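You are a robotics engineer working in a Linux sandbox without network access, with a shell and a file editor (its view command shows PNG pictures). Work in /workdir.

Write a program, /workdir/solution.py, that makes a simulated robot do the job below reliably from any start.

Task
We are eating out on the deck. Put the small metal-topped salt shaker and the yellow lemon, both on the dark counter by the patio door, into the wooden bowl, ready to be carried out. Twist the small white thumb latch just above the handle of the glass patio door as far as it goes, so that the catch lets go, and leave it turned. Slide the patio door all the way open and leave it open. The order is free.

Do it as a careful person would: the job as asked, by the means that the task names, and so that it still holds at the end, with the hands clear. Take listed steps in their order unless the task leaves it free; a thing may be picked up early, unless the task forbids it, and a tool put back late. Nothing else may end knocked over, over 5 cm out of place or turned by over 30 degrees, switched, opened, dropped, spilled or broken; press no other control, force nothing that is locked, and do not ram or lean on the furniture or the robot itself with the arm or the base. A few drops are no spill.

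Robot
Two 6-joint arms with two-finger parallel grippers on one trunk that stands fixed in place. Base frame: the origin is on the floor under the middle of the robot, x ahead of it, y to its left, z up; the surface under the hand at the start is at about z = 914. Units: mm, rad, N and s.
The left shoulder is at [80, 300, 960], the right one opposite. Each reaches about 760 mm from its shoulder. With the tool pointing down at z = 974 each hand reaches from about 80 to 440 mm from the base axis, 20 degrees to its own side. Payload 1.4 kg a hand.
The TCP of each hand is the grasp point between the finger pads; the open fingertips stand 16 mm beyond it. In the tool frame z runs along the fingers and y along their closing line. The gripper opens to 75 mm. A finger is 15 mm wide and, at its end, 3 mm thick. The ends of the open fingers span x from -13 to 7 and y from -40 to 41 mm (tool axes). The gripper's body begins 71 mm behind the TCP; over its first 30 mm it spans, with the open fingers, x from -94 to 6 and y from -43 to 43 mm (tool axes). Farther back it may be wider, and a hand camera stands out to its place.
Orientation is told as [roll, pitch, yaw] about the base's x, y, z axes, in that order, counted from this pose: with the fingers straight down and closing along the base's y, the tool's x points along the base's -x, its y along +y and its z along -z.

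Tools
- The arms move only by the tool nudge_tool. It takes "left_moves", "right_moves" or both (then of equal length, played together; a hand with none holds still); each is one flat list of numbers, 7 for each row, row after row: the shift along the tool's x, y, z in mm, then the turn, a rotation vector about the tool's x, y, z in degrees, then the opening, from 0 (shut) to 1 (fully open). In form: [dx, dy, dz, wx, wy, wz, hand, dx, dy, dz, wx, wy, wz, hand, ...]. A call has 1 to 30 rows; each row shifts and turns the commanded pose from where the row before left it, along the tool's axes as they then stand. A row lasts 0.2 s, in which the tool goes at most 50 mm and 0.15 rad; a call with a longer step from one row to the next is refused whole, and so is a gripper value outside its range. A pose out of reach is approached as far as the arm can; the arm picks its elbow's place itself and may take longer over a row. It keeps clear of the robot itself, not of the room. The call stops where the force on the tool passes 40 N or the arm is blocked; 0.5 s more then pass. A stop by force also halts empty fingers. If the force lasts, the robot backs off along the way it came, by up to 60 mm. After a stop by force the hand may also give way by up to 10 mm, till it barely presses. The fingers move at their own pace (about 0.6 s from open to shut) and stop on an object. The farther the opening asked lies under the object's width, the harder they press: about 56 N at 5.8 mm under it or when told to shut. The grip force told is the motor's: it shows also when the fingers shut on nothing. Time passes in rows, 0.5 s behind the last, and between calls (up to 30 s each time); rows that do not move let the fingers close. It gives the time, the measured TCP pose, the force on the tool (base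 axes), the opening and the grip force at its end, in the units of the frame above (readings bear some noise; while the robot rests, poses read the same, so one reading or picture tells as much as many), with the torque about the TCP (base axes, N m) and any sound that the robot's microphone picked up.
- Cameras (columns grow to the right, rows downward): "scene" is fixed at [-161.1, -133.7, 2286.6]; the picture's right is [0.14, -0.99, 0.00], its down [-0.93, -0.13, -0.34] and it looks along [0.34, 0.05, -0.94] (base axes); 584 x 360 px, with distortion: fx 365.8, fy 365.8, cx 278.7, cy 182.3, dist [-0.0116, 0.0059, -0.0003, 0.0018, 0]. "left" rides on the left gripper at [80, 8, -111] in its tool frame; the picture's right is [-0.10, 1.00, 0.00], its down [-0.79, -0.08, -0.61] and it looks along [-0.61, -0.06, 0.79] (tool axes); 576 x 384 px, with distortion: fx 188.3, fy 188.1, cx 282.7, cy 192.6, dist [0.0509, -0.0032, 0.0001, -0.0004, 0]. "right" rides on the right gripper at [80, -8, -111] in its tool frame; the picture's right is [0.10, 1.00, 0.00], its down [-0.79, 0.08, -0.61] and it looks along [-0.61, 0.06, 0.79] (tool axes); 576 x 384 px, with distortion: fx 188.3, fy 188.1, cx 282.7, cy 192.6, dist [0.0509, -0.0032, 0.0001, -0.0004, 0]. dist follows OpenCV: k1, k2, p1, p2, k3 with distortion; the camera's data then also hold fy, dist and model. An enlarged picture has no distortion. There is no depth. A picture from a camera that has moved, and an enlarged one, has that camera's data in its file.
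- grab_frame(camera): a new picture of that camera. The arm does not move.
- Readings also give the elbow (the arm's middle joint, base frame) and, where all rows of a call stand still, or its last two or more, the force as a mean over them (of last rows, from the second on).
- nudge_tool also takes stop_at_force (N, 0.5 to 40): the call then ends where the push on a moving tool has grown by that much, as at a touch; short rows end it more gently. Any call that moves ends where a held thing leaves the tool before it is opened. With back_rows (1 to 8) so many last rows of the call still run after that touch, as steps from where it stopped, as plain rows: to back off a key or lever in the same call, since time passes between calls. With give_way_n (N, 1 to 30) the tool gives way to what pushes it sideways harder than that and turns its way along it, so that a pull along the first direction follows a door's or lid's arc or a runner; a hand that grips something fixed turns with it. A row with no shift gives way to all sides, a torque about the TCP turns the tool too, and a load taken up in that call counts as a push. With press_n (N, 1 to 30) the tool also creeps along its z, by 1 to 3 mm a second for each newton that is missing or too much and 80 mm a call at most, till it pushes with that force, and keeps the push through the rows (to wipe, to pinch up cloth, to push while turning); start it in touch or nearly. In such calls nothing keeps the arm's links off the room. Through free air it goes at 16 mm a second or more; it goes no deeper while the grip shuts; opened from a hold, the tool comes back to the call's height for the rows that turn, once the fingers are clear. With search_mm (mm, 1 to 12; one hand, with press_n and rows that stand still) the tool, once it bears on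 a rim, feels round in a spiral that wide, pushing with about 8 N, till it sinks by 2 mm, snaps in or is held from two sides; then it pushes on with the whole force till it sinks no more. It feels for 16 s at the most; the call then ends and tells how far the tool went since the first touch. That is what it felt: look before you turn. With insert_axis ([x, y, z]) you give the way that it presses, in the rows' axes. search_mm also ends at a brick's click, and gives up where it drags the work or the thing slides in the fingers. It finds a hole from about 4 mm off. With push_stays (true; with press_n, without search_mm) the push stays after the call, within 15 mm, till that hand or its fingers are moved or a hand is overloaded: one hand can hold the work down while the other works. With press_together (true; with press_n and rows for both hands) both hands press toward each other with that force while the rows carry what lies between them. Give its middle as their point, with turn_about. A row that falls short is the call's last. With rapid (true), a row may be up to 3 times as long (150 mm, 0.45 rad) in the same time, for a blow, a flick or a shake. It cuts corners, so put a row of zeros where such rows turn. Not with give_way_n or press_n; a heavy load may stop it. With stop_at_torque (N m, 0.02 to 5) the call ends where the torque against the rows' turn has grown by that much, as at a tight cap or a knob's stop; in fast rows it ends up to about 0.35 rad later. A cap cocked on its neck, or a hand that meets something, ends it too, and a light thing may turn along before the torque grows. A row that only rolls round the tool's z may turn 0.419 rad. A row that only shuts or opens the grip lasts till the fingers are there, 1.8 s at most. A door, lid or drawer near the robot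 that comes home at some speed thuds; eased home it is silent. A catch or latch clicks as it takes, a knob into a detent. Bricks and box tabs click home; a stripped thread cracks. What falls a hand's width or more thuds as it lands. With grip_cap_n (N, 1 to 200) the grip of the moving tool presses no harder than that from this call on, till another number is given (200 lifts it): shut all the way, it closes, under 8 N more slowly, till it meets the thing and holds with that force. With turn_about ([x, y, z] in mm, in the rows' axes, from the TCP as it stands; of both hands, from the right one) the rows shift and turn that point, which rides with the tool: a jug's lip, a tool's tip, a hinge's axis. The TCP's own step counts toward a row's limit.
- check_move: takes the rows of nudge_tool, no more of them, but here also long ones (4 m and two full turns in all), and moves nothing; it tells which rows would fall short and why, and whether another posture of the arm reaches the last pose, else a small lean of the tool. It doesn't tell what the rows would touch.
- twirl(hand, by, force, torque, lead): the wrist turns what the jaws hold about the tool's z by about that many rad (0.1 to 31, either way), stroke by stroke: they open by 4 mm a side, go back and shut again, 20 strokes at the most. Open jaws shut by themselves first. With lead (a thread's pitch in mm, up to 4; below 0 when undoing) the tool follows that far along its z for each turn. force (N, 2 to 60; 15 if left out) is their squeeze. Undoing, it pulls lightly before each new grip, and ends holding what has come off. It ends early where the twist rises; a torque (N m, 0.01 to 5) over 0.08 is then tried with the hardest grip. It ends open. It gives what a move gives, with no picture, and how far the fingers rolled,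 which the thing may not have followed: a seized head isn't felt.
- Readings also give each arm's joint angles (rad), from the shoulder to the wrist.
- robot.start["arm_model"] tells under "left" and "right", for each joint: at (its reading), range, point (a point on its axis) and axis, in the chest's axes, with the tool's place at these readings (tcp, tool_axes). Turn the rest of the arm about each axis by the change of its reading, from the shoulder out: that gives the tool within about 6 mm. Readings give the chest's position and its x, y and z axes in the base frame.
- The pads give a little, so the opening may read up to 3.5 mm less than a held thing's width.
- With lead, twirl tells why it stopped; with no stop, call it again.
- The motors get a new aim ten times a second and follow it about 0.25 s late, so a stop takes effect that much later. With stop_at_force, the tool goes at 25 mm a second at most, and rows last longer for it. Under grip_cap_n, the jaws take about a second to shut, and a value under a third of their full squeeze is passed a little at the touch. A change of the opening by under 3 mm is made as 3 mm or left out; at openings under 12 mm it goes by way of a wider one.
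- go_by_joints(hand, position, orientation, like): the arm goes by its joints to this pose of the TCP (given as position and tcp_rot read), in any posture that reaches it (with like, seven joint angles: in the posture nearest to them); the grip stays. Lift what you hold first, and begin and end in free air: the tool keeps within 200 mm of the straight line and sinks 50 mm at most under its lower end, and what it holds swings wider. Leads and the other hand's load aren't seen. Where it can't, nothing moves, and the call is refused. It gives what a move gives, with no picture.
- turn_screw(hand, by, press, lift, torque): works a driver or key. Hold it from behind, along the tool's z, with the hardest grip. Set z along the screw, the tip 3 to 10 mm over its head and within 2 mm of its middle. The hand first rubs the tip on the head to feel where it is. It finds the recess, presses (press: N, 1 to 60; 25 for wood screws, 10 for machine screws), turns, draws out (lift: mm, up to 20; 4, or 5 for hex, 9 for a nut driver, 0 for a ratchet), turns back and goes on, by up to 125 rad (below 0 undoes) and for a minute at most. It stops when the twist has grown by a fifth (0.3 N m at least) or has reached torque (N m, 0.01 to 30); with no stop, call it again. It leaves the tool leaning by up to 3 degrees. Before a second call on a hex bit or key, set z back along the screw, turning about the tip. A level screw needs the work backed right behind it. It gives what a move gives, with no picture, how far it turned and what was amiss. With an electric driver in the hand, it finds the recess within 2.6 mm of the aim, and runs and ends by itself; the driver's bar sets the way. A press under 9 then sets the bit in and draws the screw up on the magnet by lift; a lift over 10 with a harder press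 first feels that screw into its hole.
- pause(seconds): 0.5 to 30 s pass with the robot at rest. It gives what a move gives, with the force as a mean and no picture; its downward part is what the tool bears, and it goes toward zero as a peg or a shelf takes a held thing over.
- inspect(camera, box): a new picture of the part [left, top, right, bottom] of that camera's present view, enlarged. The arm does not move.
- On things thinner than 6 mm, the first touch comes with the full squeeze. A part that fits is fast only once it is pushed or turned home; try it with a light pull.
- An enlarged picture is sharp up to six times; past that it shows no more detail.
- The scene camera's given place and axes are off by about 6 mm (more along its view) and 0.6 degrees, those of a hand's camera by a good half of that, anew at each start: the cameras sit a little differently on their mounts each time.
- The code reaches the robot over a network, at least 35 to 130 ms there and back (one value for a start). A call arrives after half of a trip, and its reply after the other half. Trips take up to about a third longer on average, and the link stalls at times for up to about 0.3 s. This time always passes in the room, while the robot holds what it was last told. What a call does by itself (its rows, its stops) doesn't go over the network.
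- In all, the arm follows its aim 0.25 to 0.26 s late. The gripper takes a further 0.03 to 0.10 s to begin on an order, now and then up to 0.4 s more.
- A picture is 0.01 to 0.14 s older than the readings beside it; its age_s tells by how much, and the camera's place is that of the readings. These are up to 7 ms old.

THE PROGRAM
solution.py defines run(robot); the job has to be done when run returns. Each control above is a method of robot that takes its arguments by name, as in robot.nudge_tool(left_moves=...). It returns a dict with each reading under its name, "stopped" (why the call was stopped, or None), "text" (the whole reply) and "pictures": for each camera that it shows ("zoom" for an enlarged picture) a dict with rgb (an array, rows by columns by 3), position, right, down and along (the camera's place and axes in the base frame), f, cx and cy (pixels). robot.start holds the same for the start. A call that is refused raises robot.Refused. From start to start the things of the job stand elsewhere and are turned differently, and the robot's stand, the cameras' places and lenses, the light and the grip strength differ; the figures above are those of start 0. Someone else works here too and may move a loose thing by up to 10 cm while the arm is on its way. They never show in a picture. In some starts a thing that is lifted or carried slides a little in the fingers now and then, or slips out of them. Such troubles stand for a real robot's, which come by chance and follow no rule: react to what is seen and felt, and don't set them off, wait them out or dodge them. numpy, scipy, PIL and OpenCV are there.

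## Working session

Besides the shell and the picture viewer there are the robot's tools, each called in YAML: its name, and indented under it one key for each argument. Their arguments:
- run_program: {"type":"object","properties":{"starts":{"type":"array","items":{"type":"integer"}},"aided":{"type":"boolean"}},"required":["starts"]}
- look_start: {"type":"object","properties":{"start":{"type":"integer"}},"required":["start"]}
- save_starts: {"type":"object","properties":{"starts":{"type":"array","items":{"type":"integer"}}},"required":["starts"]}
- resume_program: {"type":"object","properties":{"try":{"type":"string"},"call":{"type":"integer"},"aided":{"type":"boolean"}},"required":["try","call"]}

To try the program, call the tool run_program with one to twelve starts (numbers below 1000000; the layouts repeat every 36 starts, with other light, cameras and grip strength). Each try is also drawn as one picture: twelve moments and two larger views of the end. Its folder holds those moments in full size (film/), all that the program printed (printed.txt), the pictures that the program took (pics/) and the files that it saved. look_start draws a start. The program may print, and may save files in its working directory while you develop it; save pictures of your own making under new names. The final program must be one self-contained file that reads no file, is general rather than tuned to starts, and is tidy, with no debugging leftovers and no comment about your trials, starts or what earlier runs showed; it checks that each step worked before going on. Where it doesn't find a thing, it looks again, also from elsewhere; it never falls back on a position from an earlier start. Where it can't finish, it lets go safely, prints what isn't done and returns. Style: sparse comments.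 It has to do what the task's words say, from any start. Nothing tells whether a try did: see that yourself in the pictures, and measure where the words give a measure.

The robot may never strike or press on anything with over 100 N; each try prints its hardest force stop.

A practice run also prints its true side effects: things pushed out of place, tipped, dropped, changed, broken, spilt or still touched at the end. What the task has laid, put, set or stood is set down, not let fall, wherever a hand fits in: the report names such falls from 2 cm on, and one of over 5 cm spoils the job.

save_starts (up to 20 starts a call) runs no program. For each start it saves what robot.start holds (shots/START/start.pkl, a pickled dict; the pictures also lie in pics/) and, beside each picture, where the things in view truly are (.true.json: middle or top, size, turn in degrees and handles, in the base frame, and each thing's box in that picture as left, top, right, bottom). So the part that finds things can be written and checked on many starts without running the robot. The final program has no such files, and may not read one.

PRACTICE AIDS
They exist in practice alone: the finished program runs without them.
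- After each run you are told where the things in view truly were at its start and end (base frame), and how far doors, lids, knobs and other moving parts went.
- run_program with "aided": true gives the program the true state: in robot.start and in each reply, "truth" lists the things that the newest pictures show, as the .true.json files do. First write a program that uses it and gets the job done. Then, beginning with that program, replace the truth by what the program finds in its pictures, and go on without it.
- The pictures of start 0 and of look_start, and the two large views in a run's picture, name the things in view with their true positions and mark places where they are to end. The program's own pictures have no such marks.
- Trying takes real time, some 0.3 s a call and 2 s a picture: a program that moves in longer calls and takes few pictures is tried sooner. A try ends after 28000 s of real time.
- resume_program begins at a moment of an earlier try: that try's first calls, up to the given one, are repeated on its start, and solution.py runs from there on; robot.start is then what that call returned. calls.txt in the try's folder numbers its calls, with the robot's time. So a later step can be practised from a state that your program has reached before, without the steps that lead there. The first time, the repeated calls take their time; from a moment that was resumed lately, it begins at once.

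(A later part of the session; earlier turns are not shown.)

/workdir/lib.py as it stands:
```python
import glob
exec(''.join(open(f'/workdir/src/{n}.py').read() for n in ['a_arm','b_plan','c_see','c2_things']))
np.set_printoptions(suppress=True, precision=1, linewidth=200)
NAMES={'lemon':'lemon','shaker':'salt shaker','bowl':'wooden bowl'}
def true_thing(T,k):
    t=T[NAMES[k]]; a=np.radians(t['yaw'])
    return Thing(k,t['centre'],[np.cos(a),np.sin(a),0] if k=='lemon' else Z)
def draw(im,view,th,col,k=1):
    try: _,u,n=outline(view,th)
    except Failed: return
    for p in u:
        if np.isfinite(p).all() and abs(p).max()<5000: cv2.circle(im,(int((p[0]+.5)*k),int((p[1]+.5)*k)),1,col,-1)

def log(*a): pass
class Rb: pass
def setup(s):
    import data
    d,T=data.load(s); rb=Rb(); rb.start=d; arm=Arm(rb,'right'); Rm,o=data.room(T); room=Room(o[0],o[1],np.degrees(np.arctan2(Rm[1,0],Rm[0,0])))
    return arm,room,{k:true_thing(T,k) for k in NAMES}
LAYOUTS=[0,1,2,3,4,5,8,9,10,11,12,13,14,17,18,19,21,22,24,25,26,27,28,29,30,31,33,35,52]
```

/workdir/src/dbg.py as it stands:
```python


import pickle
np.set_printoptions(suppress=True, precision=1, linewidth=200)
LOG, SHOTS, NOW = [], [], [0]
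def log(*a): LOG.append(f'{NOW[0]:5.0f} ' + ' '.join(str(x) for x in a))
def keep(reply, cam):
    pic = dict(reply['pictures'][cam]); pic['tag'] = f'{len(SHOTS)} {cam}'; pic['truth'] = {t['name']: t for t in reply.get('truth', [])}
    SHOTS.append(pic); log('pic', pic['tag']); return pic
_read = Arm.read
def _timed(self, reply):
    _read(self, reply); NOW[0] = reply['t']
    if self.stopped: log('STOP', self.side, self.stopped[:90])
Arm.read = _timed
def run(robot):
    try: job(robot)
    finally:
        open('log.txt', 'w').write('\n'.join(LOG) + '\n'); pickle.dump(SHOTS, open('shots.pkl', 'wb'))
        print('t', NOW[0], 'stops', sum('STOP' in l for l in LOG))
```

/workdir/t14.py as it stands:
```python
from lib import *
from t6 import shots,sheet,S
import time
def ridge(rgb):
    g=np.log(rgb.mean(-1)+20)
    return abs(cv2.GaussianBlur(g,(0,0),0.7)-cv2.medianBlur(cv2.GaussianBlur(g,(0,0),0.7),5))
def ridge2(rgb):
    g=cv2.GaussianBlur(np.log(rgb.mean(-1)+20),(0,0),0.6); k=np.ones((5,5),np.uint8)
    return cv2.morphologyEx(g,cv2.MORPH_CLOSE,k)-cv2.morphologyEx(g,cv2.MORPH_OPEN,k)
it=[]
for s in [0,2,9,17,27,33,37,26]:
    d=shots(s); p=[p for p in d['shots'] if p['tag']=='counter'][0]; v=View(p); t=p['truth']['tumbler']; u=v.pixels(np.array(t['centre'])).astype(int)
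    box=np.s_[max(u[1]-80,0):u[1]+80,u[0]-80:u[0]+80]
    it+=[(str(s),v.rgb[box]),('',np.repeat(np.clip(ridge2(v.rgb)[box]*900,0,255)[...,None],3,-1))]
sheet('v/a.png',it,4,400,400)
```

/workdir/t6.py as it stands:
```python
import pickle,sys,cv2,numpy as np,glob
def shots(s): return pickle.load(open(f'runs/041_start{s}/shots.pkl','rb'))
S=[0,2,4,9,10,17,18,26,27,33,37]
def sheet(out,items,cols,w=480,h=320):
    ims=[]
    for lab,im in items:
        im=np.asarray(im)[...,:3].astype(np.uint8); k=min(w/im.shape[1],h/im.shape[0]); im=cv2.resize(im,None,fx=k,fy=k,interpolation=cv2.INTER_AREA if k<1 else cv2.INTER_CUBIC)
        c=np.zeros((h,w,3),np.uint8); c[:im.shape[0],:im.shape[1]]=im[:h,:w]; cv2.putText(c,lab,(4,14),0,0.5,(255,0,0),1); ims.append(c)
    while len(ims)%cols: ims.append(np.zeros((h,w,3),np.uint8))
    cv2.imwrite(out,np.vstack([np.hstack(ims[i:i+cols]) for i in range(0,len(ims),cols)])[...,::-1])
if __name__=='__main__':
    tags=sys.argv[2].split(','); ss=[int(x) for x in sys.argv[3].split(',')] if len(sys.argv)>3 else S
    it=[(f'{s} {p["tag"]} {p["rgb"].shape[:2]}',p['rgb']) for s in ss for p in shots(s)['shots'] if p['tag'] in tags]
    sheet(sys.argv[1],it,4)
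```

View /workdir/v/a.png

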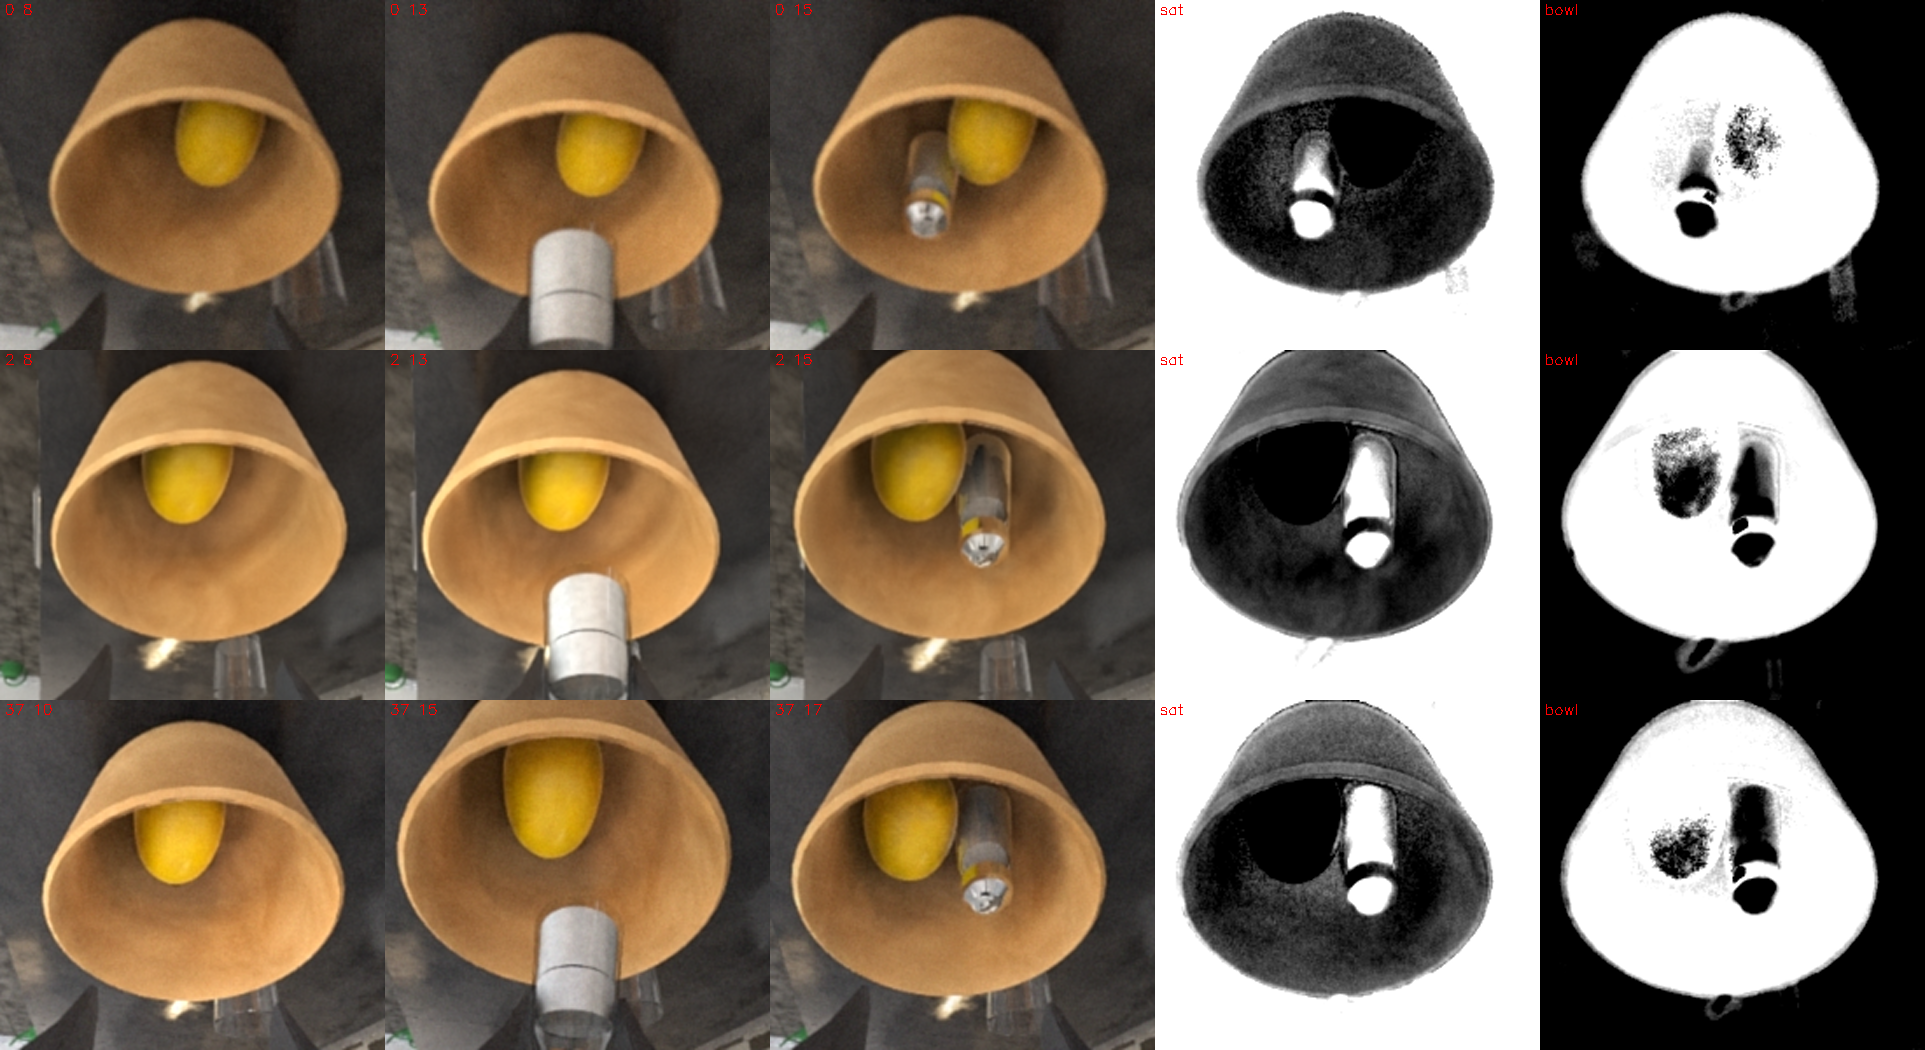

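```bash
cd /workdir; sed -i "s/t=p\['truth'\]\['tumbler'\]/t=d['shots'][-1]['truth']['tumbler']/" t14.py; python3 t14.py
```

```text
(no output)
```

View /workdir/v/a.png

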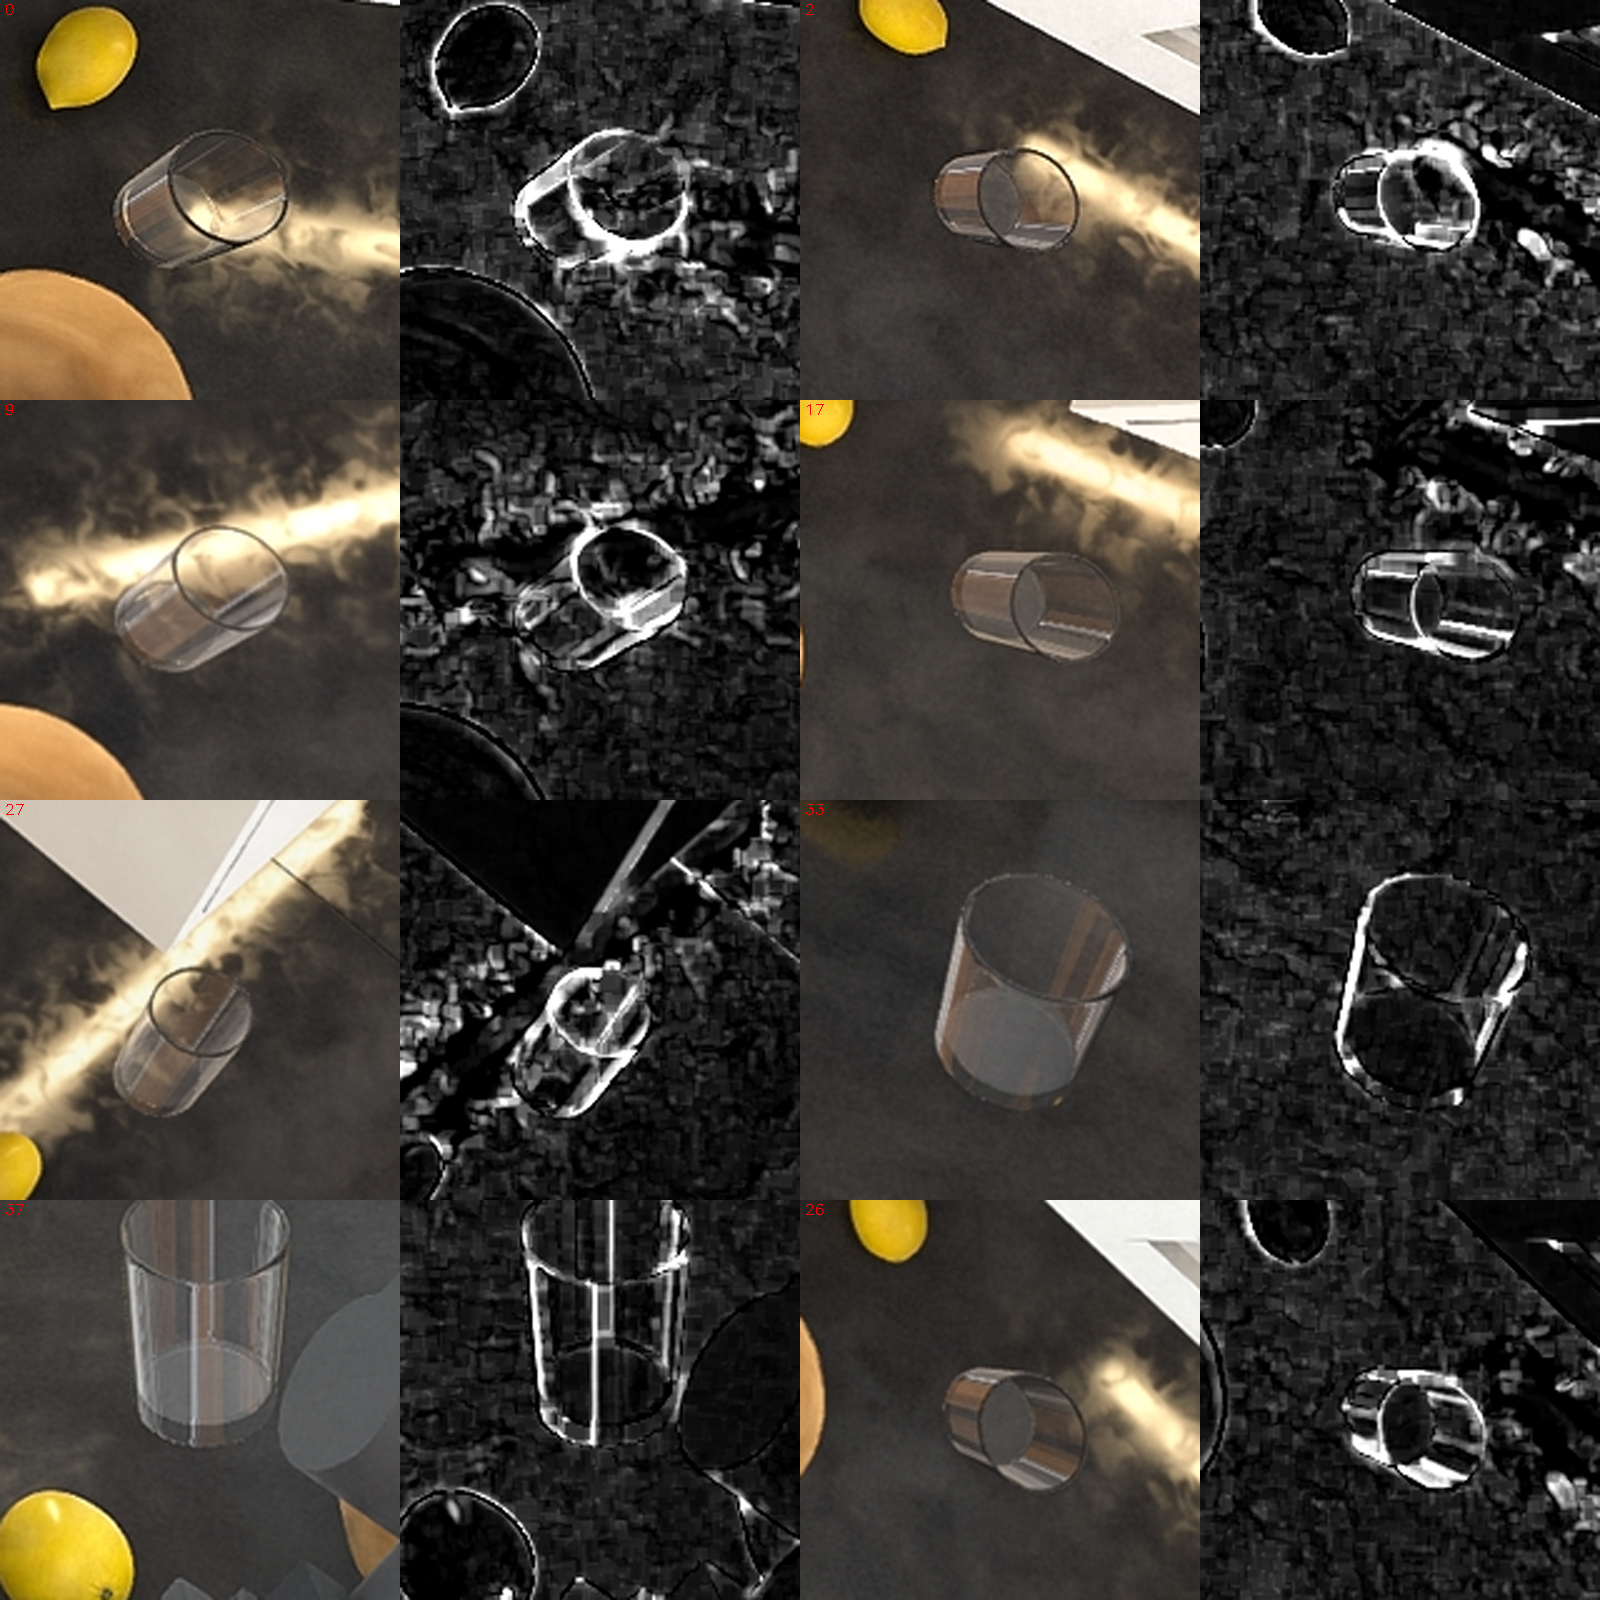

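```bash
cd /workdir && wc -l src/*.py && cat mk.sh
```

```text
  189 src/a_arm.py
  194 src/b_plan.py
  133 src/b_plan_old.py
   88 src/c2_things.py
  212 src/c3_counter.py
   81 src/c_see.py
  161 src/d_door.py
  147 src/d_door_old.py
   19 src/dbg.py
   28 src/x1.py
   27 src/x10.py
   26 src/x11.py
   17 src/x12.py
   22 src/x13.py
   50 src/x14.py
    6 src/x15.py
   21 src/x2.py
   39 src/x3.py
   11 src/x4.py
   36 src/x5.py
   20 src/x6.py
   22 src/x7.py
   23 src/x8.py
   26 src/x9.py
   88 src/x_base.py
 1686 total
cd /workdir/src; cat a_arm.py b_plan.py c_see.py c2_things.py c3_counter.py d_door.py dbg.py $1.py > ../solution.py; python3 -m pyflakes ../solution.py 2>/dev/null; python3 -c "import ast;ast.parse(open('../solution.py').read())"
```

```bash
cd /workdir && cat src/a_arm.py
```

```text
"""Put the salt shaker and the lemon into the bowl, undo the latch and slide the patio door open."""
import contextlib
import warnings

import cv2
import numpy as np
from scipy.ndimage import map_coordinates
from scipy.spatial.transform import Rotation

X, Y, Z = np.eye(3)
FINGERS_DOWN = np.diag([-1.0, 1.0, -1.0])
FULL_OPENING = 75.0

# Arm geometry (mm, rad); joints: turn, shoulder, elbow, wrist pitch, wrist yaw, roll.
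HIP, UPPER, FORE, BEND, LINK, HAND, CRANK = 20.0, 264.0, 252.24, 0.24018, 74.0, 166.3, 44.0
LOW = np.array([-2.58, -1.535, 0.035, -1.535, -1.535, -2.059])
HIGH = np.array([2.58, 2.059, 3.054, 1.535, 1.535, 2.059])
STIFFNESS = np.array([80.0, 80.0, 80.0, 10.0, 10.0, 10.0])
MOST_LEAD = np.array([0.04, 0.05, 0.05, 0.1, 0.1, 0.1])
UP = np.array([0, -0.22, 0, 0, 0, 0])


class Failed(Exception):
    """A step could not be done."""


def turn(vector):
    return Rotation.from_rotvec(vector).as_matrix()


def turn_between(start, end):
    return Rotation.from_matrix(start.T @ end).as_rotvec()


def norm(vector):
    return np.linalg.norm(vector, axis=-1)


def tool(heading, tilt, roll=0.0):
    """Tool axes for fingers tilted up from straight down towards a heading (degrees)."""
    angles = np.stack(np.broadcast_arrays(heading, np.negative(tilt), np.negative(roll)), -1)
    return Rotation.from_euler('ZYZ', angles, degrees=True).as_matrix() @ FINGERS_DOWN


class Arm:
    """One arm: its readings, its kinematics and the pose it was last told to hold."""

    def __init__(self, robot, side):
        self.robot, self.side = robot, side
        self.sign = 1 if side == 'right' else -1
        self.base = np.array([60.0, -300.0 * self.sign, 960.0])
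        self.read(robot.start)
        self.aim = self.p, self.R
        self.grip = FULL_OPENING

    def read(self, reply):
        def get(name):
            return np.array(reply[f'{self.side}_{name}'], float)

        self.p = get('position')
        self.R = Rotation.from_euler('xyz', get('tcp_rot')).as_matrix() @ FINGERS_DOWN
        q, s = get('joint angles'), self.sign
        self.q = np.array([s * q[0], q[1], q[3], q[4], s * (np.pi / 2 - q[5]), s * q[6]])
        self.force, self.torque = get('ft_force'), get('torque')
        self.opening = float(get('opening'))
        self.stopped, self.text = reply.get('stopped'), reply.get('text', '')

    def ik(self, p, R):
        """Joint angles for TCP poses; NaN where out of reach."""
        x, z = R[..., 0], R[..., 2]
        wrist = p - HAND * z - CRANK * x - self.base
        heading = np.arctan2(wrist[..., 1], wrist[..., 0])
        c, s = np.cos(heading), np.sin(heading)
        yaw = np.arcsin(np.clip(c * z[..., 1] - s * z[..., 0], -1, 1))
        pitch = np.arctan2(-z[..., 2], c * z[..., 0] + s * z[..., 1])
        out = norm(wrist[..., :2]) - HIP - LINK * np.cos(pitch)
        up = wrist[..., 2] + LINK * np.sin(pitch)
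        span = np.hypot(out, up)
        with np.errstate(invalid='ignore'):
            shoulder = np.arctan2(out, up) - np.arccos((UPPER**2 + span**2 - FORE**2) / (2 * UPPER * span))
            elbow = np.pi + BEND - np.arccos((UPPER**2 + FORE**2 - span**2) / (2 * UPPER * FORE))
        under = np.stack([-np.sin(pitch) * c, -np.sin(pitch) * s, -np.cos(pitch)], -1)
        roll = np.arctan2(-(R[..., 1] * under).sum(-1), (x * under).sum(-1))
        return np.stack([heading, shoulder, elbow, pitch - shoulder - elbow + np.pi / 2, yaw, roll], -1)

    def fk(self, q):
        heading, shoulder, elbow, bend, yaw, roll = q
        pitch, fore = shoulder + elbow + bend - np.pi / 2, shoulder + elbow - np.pi / 2 - BEND
        out = HIP + UPPER * np.sin(shoulder) + FORE * np.cos(fore) + LINK * np.cos(pitch)
        up = UPPER * np.cos(shoulder) - FORE * np.sin(fore) - LINK * np.sin(pitch)
        R = Rotation.from_euler('ZYZ', [heading, pitch, yaw]).as_matrix() @ turn(np.pi / 2 * Y) @ turn(roll * Z)
        return self.base + [out * np.cos(heading), out * np.sin(heading), up] + R @ [CRANK, 0, HAND], R

    def reaches(self, p, R, margin=0.04):
        q = self.ik(p, R)
        return np.all((q > LOW + margin) & (q < HIGH - margin), axis=-1) & (q[..., 2] > 0.55)

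    def play(self, poses=(), grip=None, hold=0, **options):
        """Lead the aim through the poses, a row each, then keep it still for some rows."""
        if grip is not None:
            self.grip = float(np.clip(grip, 0, FULL_OPENING))
        poses = list(poses)
        poses += [poses[-1] if poses else self.aim] * hold
        for first in range(0, len(poses), 30):
            rows = []
            for p, R in poses[first:first + 30]:
                shift, twist = self.aim[1].T @ (p - self.aim[0]), np.degrees(turn_between(self.aim[1], R))
                rows += [*np.round(shift, 6), *np.round(twist, 6), self.grip / FULL_OPENING]
                self.aim = p, R
            self.read(self.robot.nudge_tool(**{f'{self.side}_moves': [float(v) for v in rows]}, **options))
            if self.stopped or 'press_n' in options:
                self.aim = self.p, self.R
            if self.stopped:
                return False
        return True

    def line(self, p, R=None, step=25.0, **options):
        p0, R0 = self.aim
        twist = turn_between(R0, R0 if R is None else R)
        rows = int(np.ceil(max(norm(p - p0) / step, norm(twist) / 0.1, 1)))
        return self.play([(p0 + (p - p0) * k / rows, R0 @ turn(twist * k / rows)) for k in range(1, rows + 1)], **options)

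    def joint_path(self, start, end, step):
        """Poses along a straight line in joint space, close enough together to be rows."""
        for rows in range(1, 200):
            poses = [self.fk(start + (end - start) * k / rows) for k in range(rows + 1)]
            if all(norm(b[0] - a[0]) < step and norm(turn_between(a[1], b[1])) < 0.13 for a, b in zip(poses, poses[1:])):
                return poses[1:]
        raise Failed('a pose is out of reach')

    def through(self, postures, step=40.0, **options):
        postures = [self.ik(*self.aim), *postures]
        return self.play([pose for a, b in zip(postures, postures[1:]) for pose in self.joint_path(a, b, step)], **options)

    def settle(self, p, R, tries=3, step=15.0):
        """Go to a nearby pose, aiming off by as much as friction and load keep the joints back."""
        goal = self.ik(p, R)
        if not np.isfinite(goal).all():
            raise Failed('a pose is out of reach')
        for _ in range(tries):
            lead = np.clip(self.ik(*self.aim) - self.q, -MOST_LEAD, MOST_LEAD)
            if not self.through([np.clip(goal + lead, LOW + 0.01, HIGH - 0.01)], step):
                return False
            log('  settle', self.R.T @ (self.p - p), (1000 * (self.ik(*self.aim) - self.q)).round(), (1000 * (goal - self.q)).round())
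            if norm(self.p - p) < 2.5:
                break
        return True

    def view(self):
        return View(keep(self.robot.grab_frame(camera=self.side), self.side))

    def sync(self):
        """Make the robot's commanded pose exactly the aim; for free air only."""
        p, R = self.aim
        q, s = self.ik(p, R), self.sign
        with warnings.catch_warnings():
            warnings.simplefilter('ignore')
            angles = Rotation.from_matrix(R @ FINGERS_DOWN).as_euler('xyz')
        like = [s * q[0], q[1], 0, q[2], q[3], np.pi / 2 - s * q[4], s * q[5]]
        with contextlib.suppress(self.robot.Refused):
            self.read(self.robot.go_by_joints(hand=self.side, position=p.tolist(), orientation=angles.tolist(),
                                              like=[float(v) for v in like]))

    def give(self, q, at):
        """How far each soft joint's aim must lead it, per newton that the hand exerts at a point."""
        p, R = self.fk(q)
        moved = [self.fk(q + step) for step in np.eye(6) * 1e-4]
        levers = np.array([p1 + R1 @ R.T @ (at - p) - at for p1, R1 in moved]) / 1e-4
        return levers / 1000 / STIFFNESS[:, None]

    def folded(self, heading):
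        """A drawn-in posture, in which the arm can swing round above the counter and clear of the walls."""
        a = np.radians(heading)
        return self.ik(self.base + [290 * np.cos(a), 290 * np.sin(a), 180], tool(heading, 45))


class Room:
    """The door's frame: origin on the floor under the latch, x into the door, y the way it opens."""

    def __init__(self, x, y, heading):
        self.origin, self.heading = np.array([x, y, 0.0]), heading
        self.axes = turn(np.radians(heading) * Z)
        self.into, self.along = self.axes[:, 0], self.axes[:, 1]

    def at(self, points):
        return self.origin + np.asarray(points, float) @ self.axes.T

    def local(self, points):
        return (np.asarray(points, float) - self.origin) @ self.axes
```

```bash
cd /workdir && cat src/b_plan.py
```

```text
COUNTER = 914.0
BOWL_FLOOR, BOWL_RIM = 11.0, 111.0
BOWL_WALL = np.array([[0, 7], [36, 7], [53, 16], [66, 35], [85, 108.0]])
BALLS = {'lemon': [(-26, 16), (-11, 26), (0, 29), (11, 26), (26, 16)], 'shaker': [(-26, 21), (0, 21), (26, 18)]}


def hand_balls(arm, opening):
    """The hand as balls in the tool's frame: x, y, z and radius."""
    balls = []
    for z, heel in [(15, -6), (0, -19), (-15, -29), (-30, -44), (-43, -59), (-55, -92), (-67, -92)]:
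        inner, outer = opening / 2 + 1, opening / 2 + 2 + (16 - z) * 0.27
        for side in (-1, 1):
            balls += [[5, side * outer, z, 1], [heel / 2, side * outer, z, 1], [heel, side * inner, z, 1]]
    balls += [[x, y, z, 10] for x in (-84, -44, -4) for y in (-33, 0, 33) for z in (-81, -95)]
    balls += [[-44, 0, -120, 34], [-44, 0, -166, 46], [5, 0, -120, 14], [30, 0, -120, 12], [55, 0, -120, 12]]
    return np.array(balls + [[80, -8 * arm.sign, -118, 22]], float)


class Thing:
    """The lemon, the shaker or the bowl: its middle and its axis."""

    def __init__(self, kind, middle, axis):
        self.kind, self.middle, self.axis = kind, np.array(middle, float), np.array(axis, float)

    def upright(self):
        return self.axis[2] > 0.7

    def height(self):
        """How high its middle lies over what it rests on."""
        return {'lemon': 28.5, 'shaker': 44.0 if self.upright() else 20.0, 'bowl': BOWL_RIM / 2}[self.kind]

    def hold(self):
        return self.middle + 11 * Z * (self.kind == 'shaker' and self.upright())

    def balls(self):
        return np.array([[*(self.middle + at * self.axis), radius] for at, radius in BALLS[self.kind]])

    def distance(self, points):
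        offset = points - self.middle
        if self.kind == 'bowl':
            spot = np.stack([norm(offset[..., :2]), offset[..., 2] + BOWL_RIM / 2], -1)[..., None, :] - BOWL_WALL[:-1]
            edges = np.diff(BOWL_WALL, axis=0)
            share = np.clip((spot * edges).sum(-1) / (edges**2).sum(-1), 0, 1)
            return norm(spot - share[..., None] * edges).min(-1) - 4
        balls = self.balls()
        return (norm(points[..., None, :] - balls[:, :3]) - balls[:, 3]).min(-1)


def placed(balls, p, R):
    return p[..., None, :] + np.swapaxes(R @ balls[:, :3].T, -1, -2)


def gap(things, balls, p, R):
    """Least distance from the hand's balls at each pose to the things."""
    points = placed(balls, p, R)
    return np.min([np.full(p.shape[:-1], 99.0)] + [(t.distance(points) - balls[:, 3]).min(-1) for t in things], axis=0)


def room_gap(room, level, balls, p, R):
    """Least distance to the counter and its back wall, and to the far end of the counter, where tall things stand."""
    x, y, z = np.moveaxis(room.local(placed(balls, p, R)), -1, 0)
    fixed = np.minimum(z - level, -55 - x) - balls[:, 3]
    crowded = np.max([y + 685, x + 245, z - level - 100], axis=0) - balls[:, 3]
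    return fixed.min(-1), crowded.min(-1)


def short(have, want):
    return np.maximum(1 - have / want, 0)**2


def strain(arm, p, R):
    """A cost for postures near the joints' ends or at full stretch; infinite out of reach."""
    q = arm.ik(p, R)
    cost = short(np.minimum(q - LOW, HIGH - q), 0.2).sum(-1) + 2 * short(q[..., 2] - 0.5, 0.4) + 0.1 * (q[..., 4:]**2).sum(-1)
    return np.where(arm.reaches(p, R), cost, np.inf)


def within_reach(arm, p, R):
    """The poses, with the fingers tilted outward as far as it takes to reach them."""
    pivot = np.cross(p - arm.base, Z)
    pivot /= norm(pivot)[..., None]
    for _ in range(20):
        R = turn(0.04 * pivot * ~arm.reaches(p, R, 0.07)[..., None]) @ R
    return p, R


def drawn_back(arm, p, R, distance):
    """The poses from which the hand comes in to these, half from behind and half from above."""
    way = Z - R[..., 2]
    return within_reach(arm, p + distance * way / norm(way)[..., None], R)


def tools(arm, point, tilts, rolls):
    heading = np.degrees(np.arctan2(point[1] - arm.base[1], point[0] - arm.base[0]))
    return tool(*[angles.ravel() for angles in np.meshgrid(heading + np.arange(-96, 97, 8.0), tilts, rolls)])


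def best(cost, keep, *arrays):
    order = np.argsort(cost)[:keep]
    order = order[np.isfinite(cost[order])]
    if not len(order):
        raise Failed('it is out of reach')
    return [array[order] for array in (cost, *arrays)]


def plan_grasp(arm, room, thing, others, like=None):
    """The best pose to grip a thing across its axis, and its cost."""
    R = tools(arm, thing.middle, np.arange(8, 73, 4.0), np.arange(-180, 180, 6.0))
    skew, slope = np.degrees(np.arcsin(np.clip(abs(R[:, :, 1] @ np.array([thing.axis, Z]).T), 0, 1))).T
    lean = np.degrees(np.arctan2(R[:, 2, 0], -R[:, 2, 2]))
    cost = (skew / (14 if thing.kind == 'lemon' else 5))**2 + (slope / 25)**2 + ((lean + 30) / 25)**2
    if like is not None:
        cost += 8 * (3 - (R * like).sum((1, 2)))
    cost, R = best(np.where(skew < 42, cost, np.inf), 40000, R)
    R, cost, back = np.tile(R, (2, 1, 1)), np.r_[cost, cost + 0.7], np.repeat([0, 7], len(cost))
    p = thing.hold() + 4 * R[:, :, 0] - back[:, None] * R[:, :, 2]
    cost, p, R = best(cost + strain(arm, p, R), 1200, p, R)
    balls = hand_balls(arm, FULL_OPENING)
    way = [(p, R), drawn_back(arm, p, R, 35), drawn_back(arm, p, R, 70)]
    fixed, crowded = room_gap(room, thing.middle[2] - thing.height(), balls, p, R)
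    cost += 12 * short(fixed, 9) + np.minimum(4 * short(crowded, 10), 6) + 0.3 * strain(arm, *way[-1])
    cost += 20 * short(np.min([gap(others, balls, *pose) for pose in way], axis=0), 24)
    cost, p, R = best(cost, 1, p, R)
    return p[0], R[0], cost[0]


def plan_release(arm, room, load, standing, bowl, inside):
    """The way down into the bowl for a load that is given in the tool's frame: the TCP's places and the tool's axes."""
    floor = bowl.middle + (BOWL_FLOOR - BOWL_RIM / 2) * Z
    R = tools(arm, bowl.middle, np.arange(0, 65, 4.0), np.arange(-90, 91, 6.0))
    R = R if standing else R[::7]
    slope = np.degrees(np.arcsin(np.clip(R[:, 2] @ load.axis, -1, 1)))
    cost = ((90 - slope) / 4)**2 if standing else (slope / 22)**2
    cost, R = best(cost + strain(arm, floor + 45 * Z, R), 150 if standing else 600, R)
    lying = [thing.axis for thing in inside if not thing.upright()]
    beside = np.cross(np.broadcast_to(lying[0], (len(R), 3)), Z) if lying else R[:, :, 1] * [1, 1, 0]
    beside /= norm(beside)[:, None]
    ways = []
    for side in (beside, -beside):
        if standing:
            # Down along the wall, so that the shaker's foot rolls the lemon aside instead of landing on it.
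            clear = np.clip(side @ (inside[0].middle - floor) + 55 if inside else 0 * cost, 19, 44)
            steps = [np.minimum(out, clear)[:, None] * side + (44 + up) * Z for out, up in ((44, 50), (36, 26), (26, 10), (19, 0))]
            ways.append((steps, (clear / 20)**2))
            continue
        for out, lift in [(20, 4), (30, 12), (38, 24), (30, 36)] if inside else [(0, 0), (9, 0), (16, 0), (9, 8)]:
            steps = [out * side + (Thing(load.kind, floor, X).height() + lift + up) * Z for up in (50, 26, 10, 0)]
            squeeze = short(gap([bowl, *inside], load.balls(), floor + steps[-1] - R @ load.middle, R) + 12, 8)
            ways.append((steps, (lift / 6)**2 + 8 * squeeze - 0.15 * min(out, 20)))
    places = np.concatenate([floor + np.stack(steps, 1) - (R @ load.middle)[:, None] for steps, _ in ways])
    cost, R = np.concatenate([cost + extra for _, extra in ways]), np.tile(R, (len(ways), 1, 1))
    hand = hand_balls(arm, arm.opening + 10)
    free = np.minimum(gap([bowl, *inside], hand, places[:, -1], R), gap([bowl], hand, *within_reach(arm, places[:, 0], R)))
    crowded = room_gap(room, floor[2] - BOWL_FLOOR, hand, places[:, -1], R)[1]
    cost += 20 * short(free, 12) + np.minimum(3 * short(crowded, 10), 4) + strain(arm, places[:, -1], R)
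    _, places, R = best(cost, 1, places, R)
    return places[0], R[0]


def plan_parking(arm, room, load, grasp, others):
    """A pose to stand the load down on the counter, well away from the other things."""
    p, R = grasp
    middle = p + R @ load.middle
    spots = room.at([[x, y, middle[2]] for x in range(-560, -120, 20) for y in range(-640, -425, 20)])
    (x0, y0, _), (x, y, _) = middle - arm.base, (spots - arm.base).T
    R = turn((np.arctan2(y, x) - np.arctan2(y0, x0))[:, None] * Z) @ R
    p = spots - R @ load.middle
    cost = strain(arm, p, R) + norm(spots - middle) / 150 + 20 * short(gap(others, hand_balls(arm, FULL_OPENING), p, R), 30)
    cost += sum(30 * short(thing.distance(spots), 190 if thing.kind == 'lemon' else 70) for thing in others)
    _, p, R = best(cost, 1, p, R)
    return p[0], R[0]


def route(arm, room, things, p, R, load=None):
    """Go to a pose by the joints, over the things and clear of the walls, by the simplest way that is free."""
    def free(p, R):
        return np.min([gap(things, balls, p, R), *room_gap(room, COUNTER, balls, p, R)], axis=0)

    def room_left(way):
        stops = np.array([start, *way, goal])
        qs = np.concatenate([np.linspace(a, b, 13)[1:] for a, b in zip(stops, stops[1:])])[:-1]
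        ps, Rs = map(np.array, zip(*map(arm.fk, qs)))
        wanted = np.minimum(free(*arm.aim) + 0.15 * norm(ps - arm.aim[0]), free(p, R) + 0.15 * norm(ps - p))
        return min((free(ps, Rs) - np.minimum(wanted, 35)).min(), -5)

    balls = np.vstack([hand_balls(arm, arm.opening), *([load.balls()] if load else [])])
    start, goal = arm.ik(*arm.aim), arm.ik(p, R)
    if not np.isfinite(goal).all():
        raise Failed('a pose is out of reach')
    drawn_in = [arm.folded(np.degrees(q[0])) for q in (start, goal)]
    ways = [[], [start + UP], [goal + UP], [start + UP, goal + UP], [start + 2 * UP, goal + 2 * UP], [start + UP, *drawn_in, goal + UP]]
    return arm.through([*max(ways, key=room_left), goal])
```

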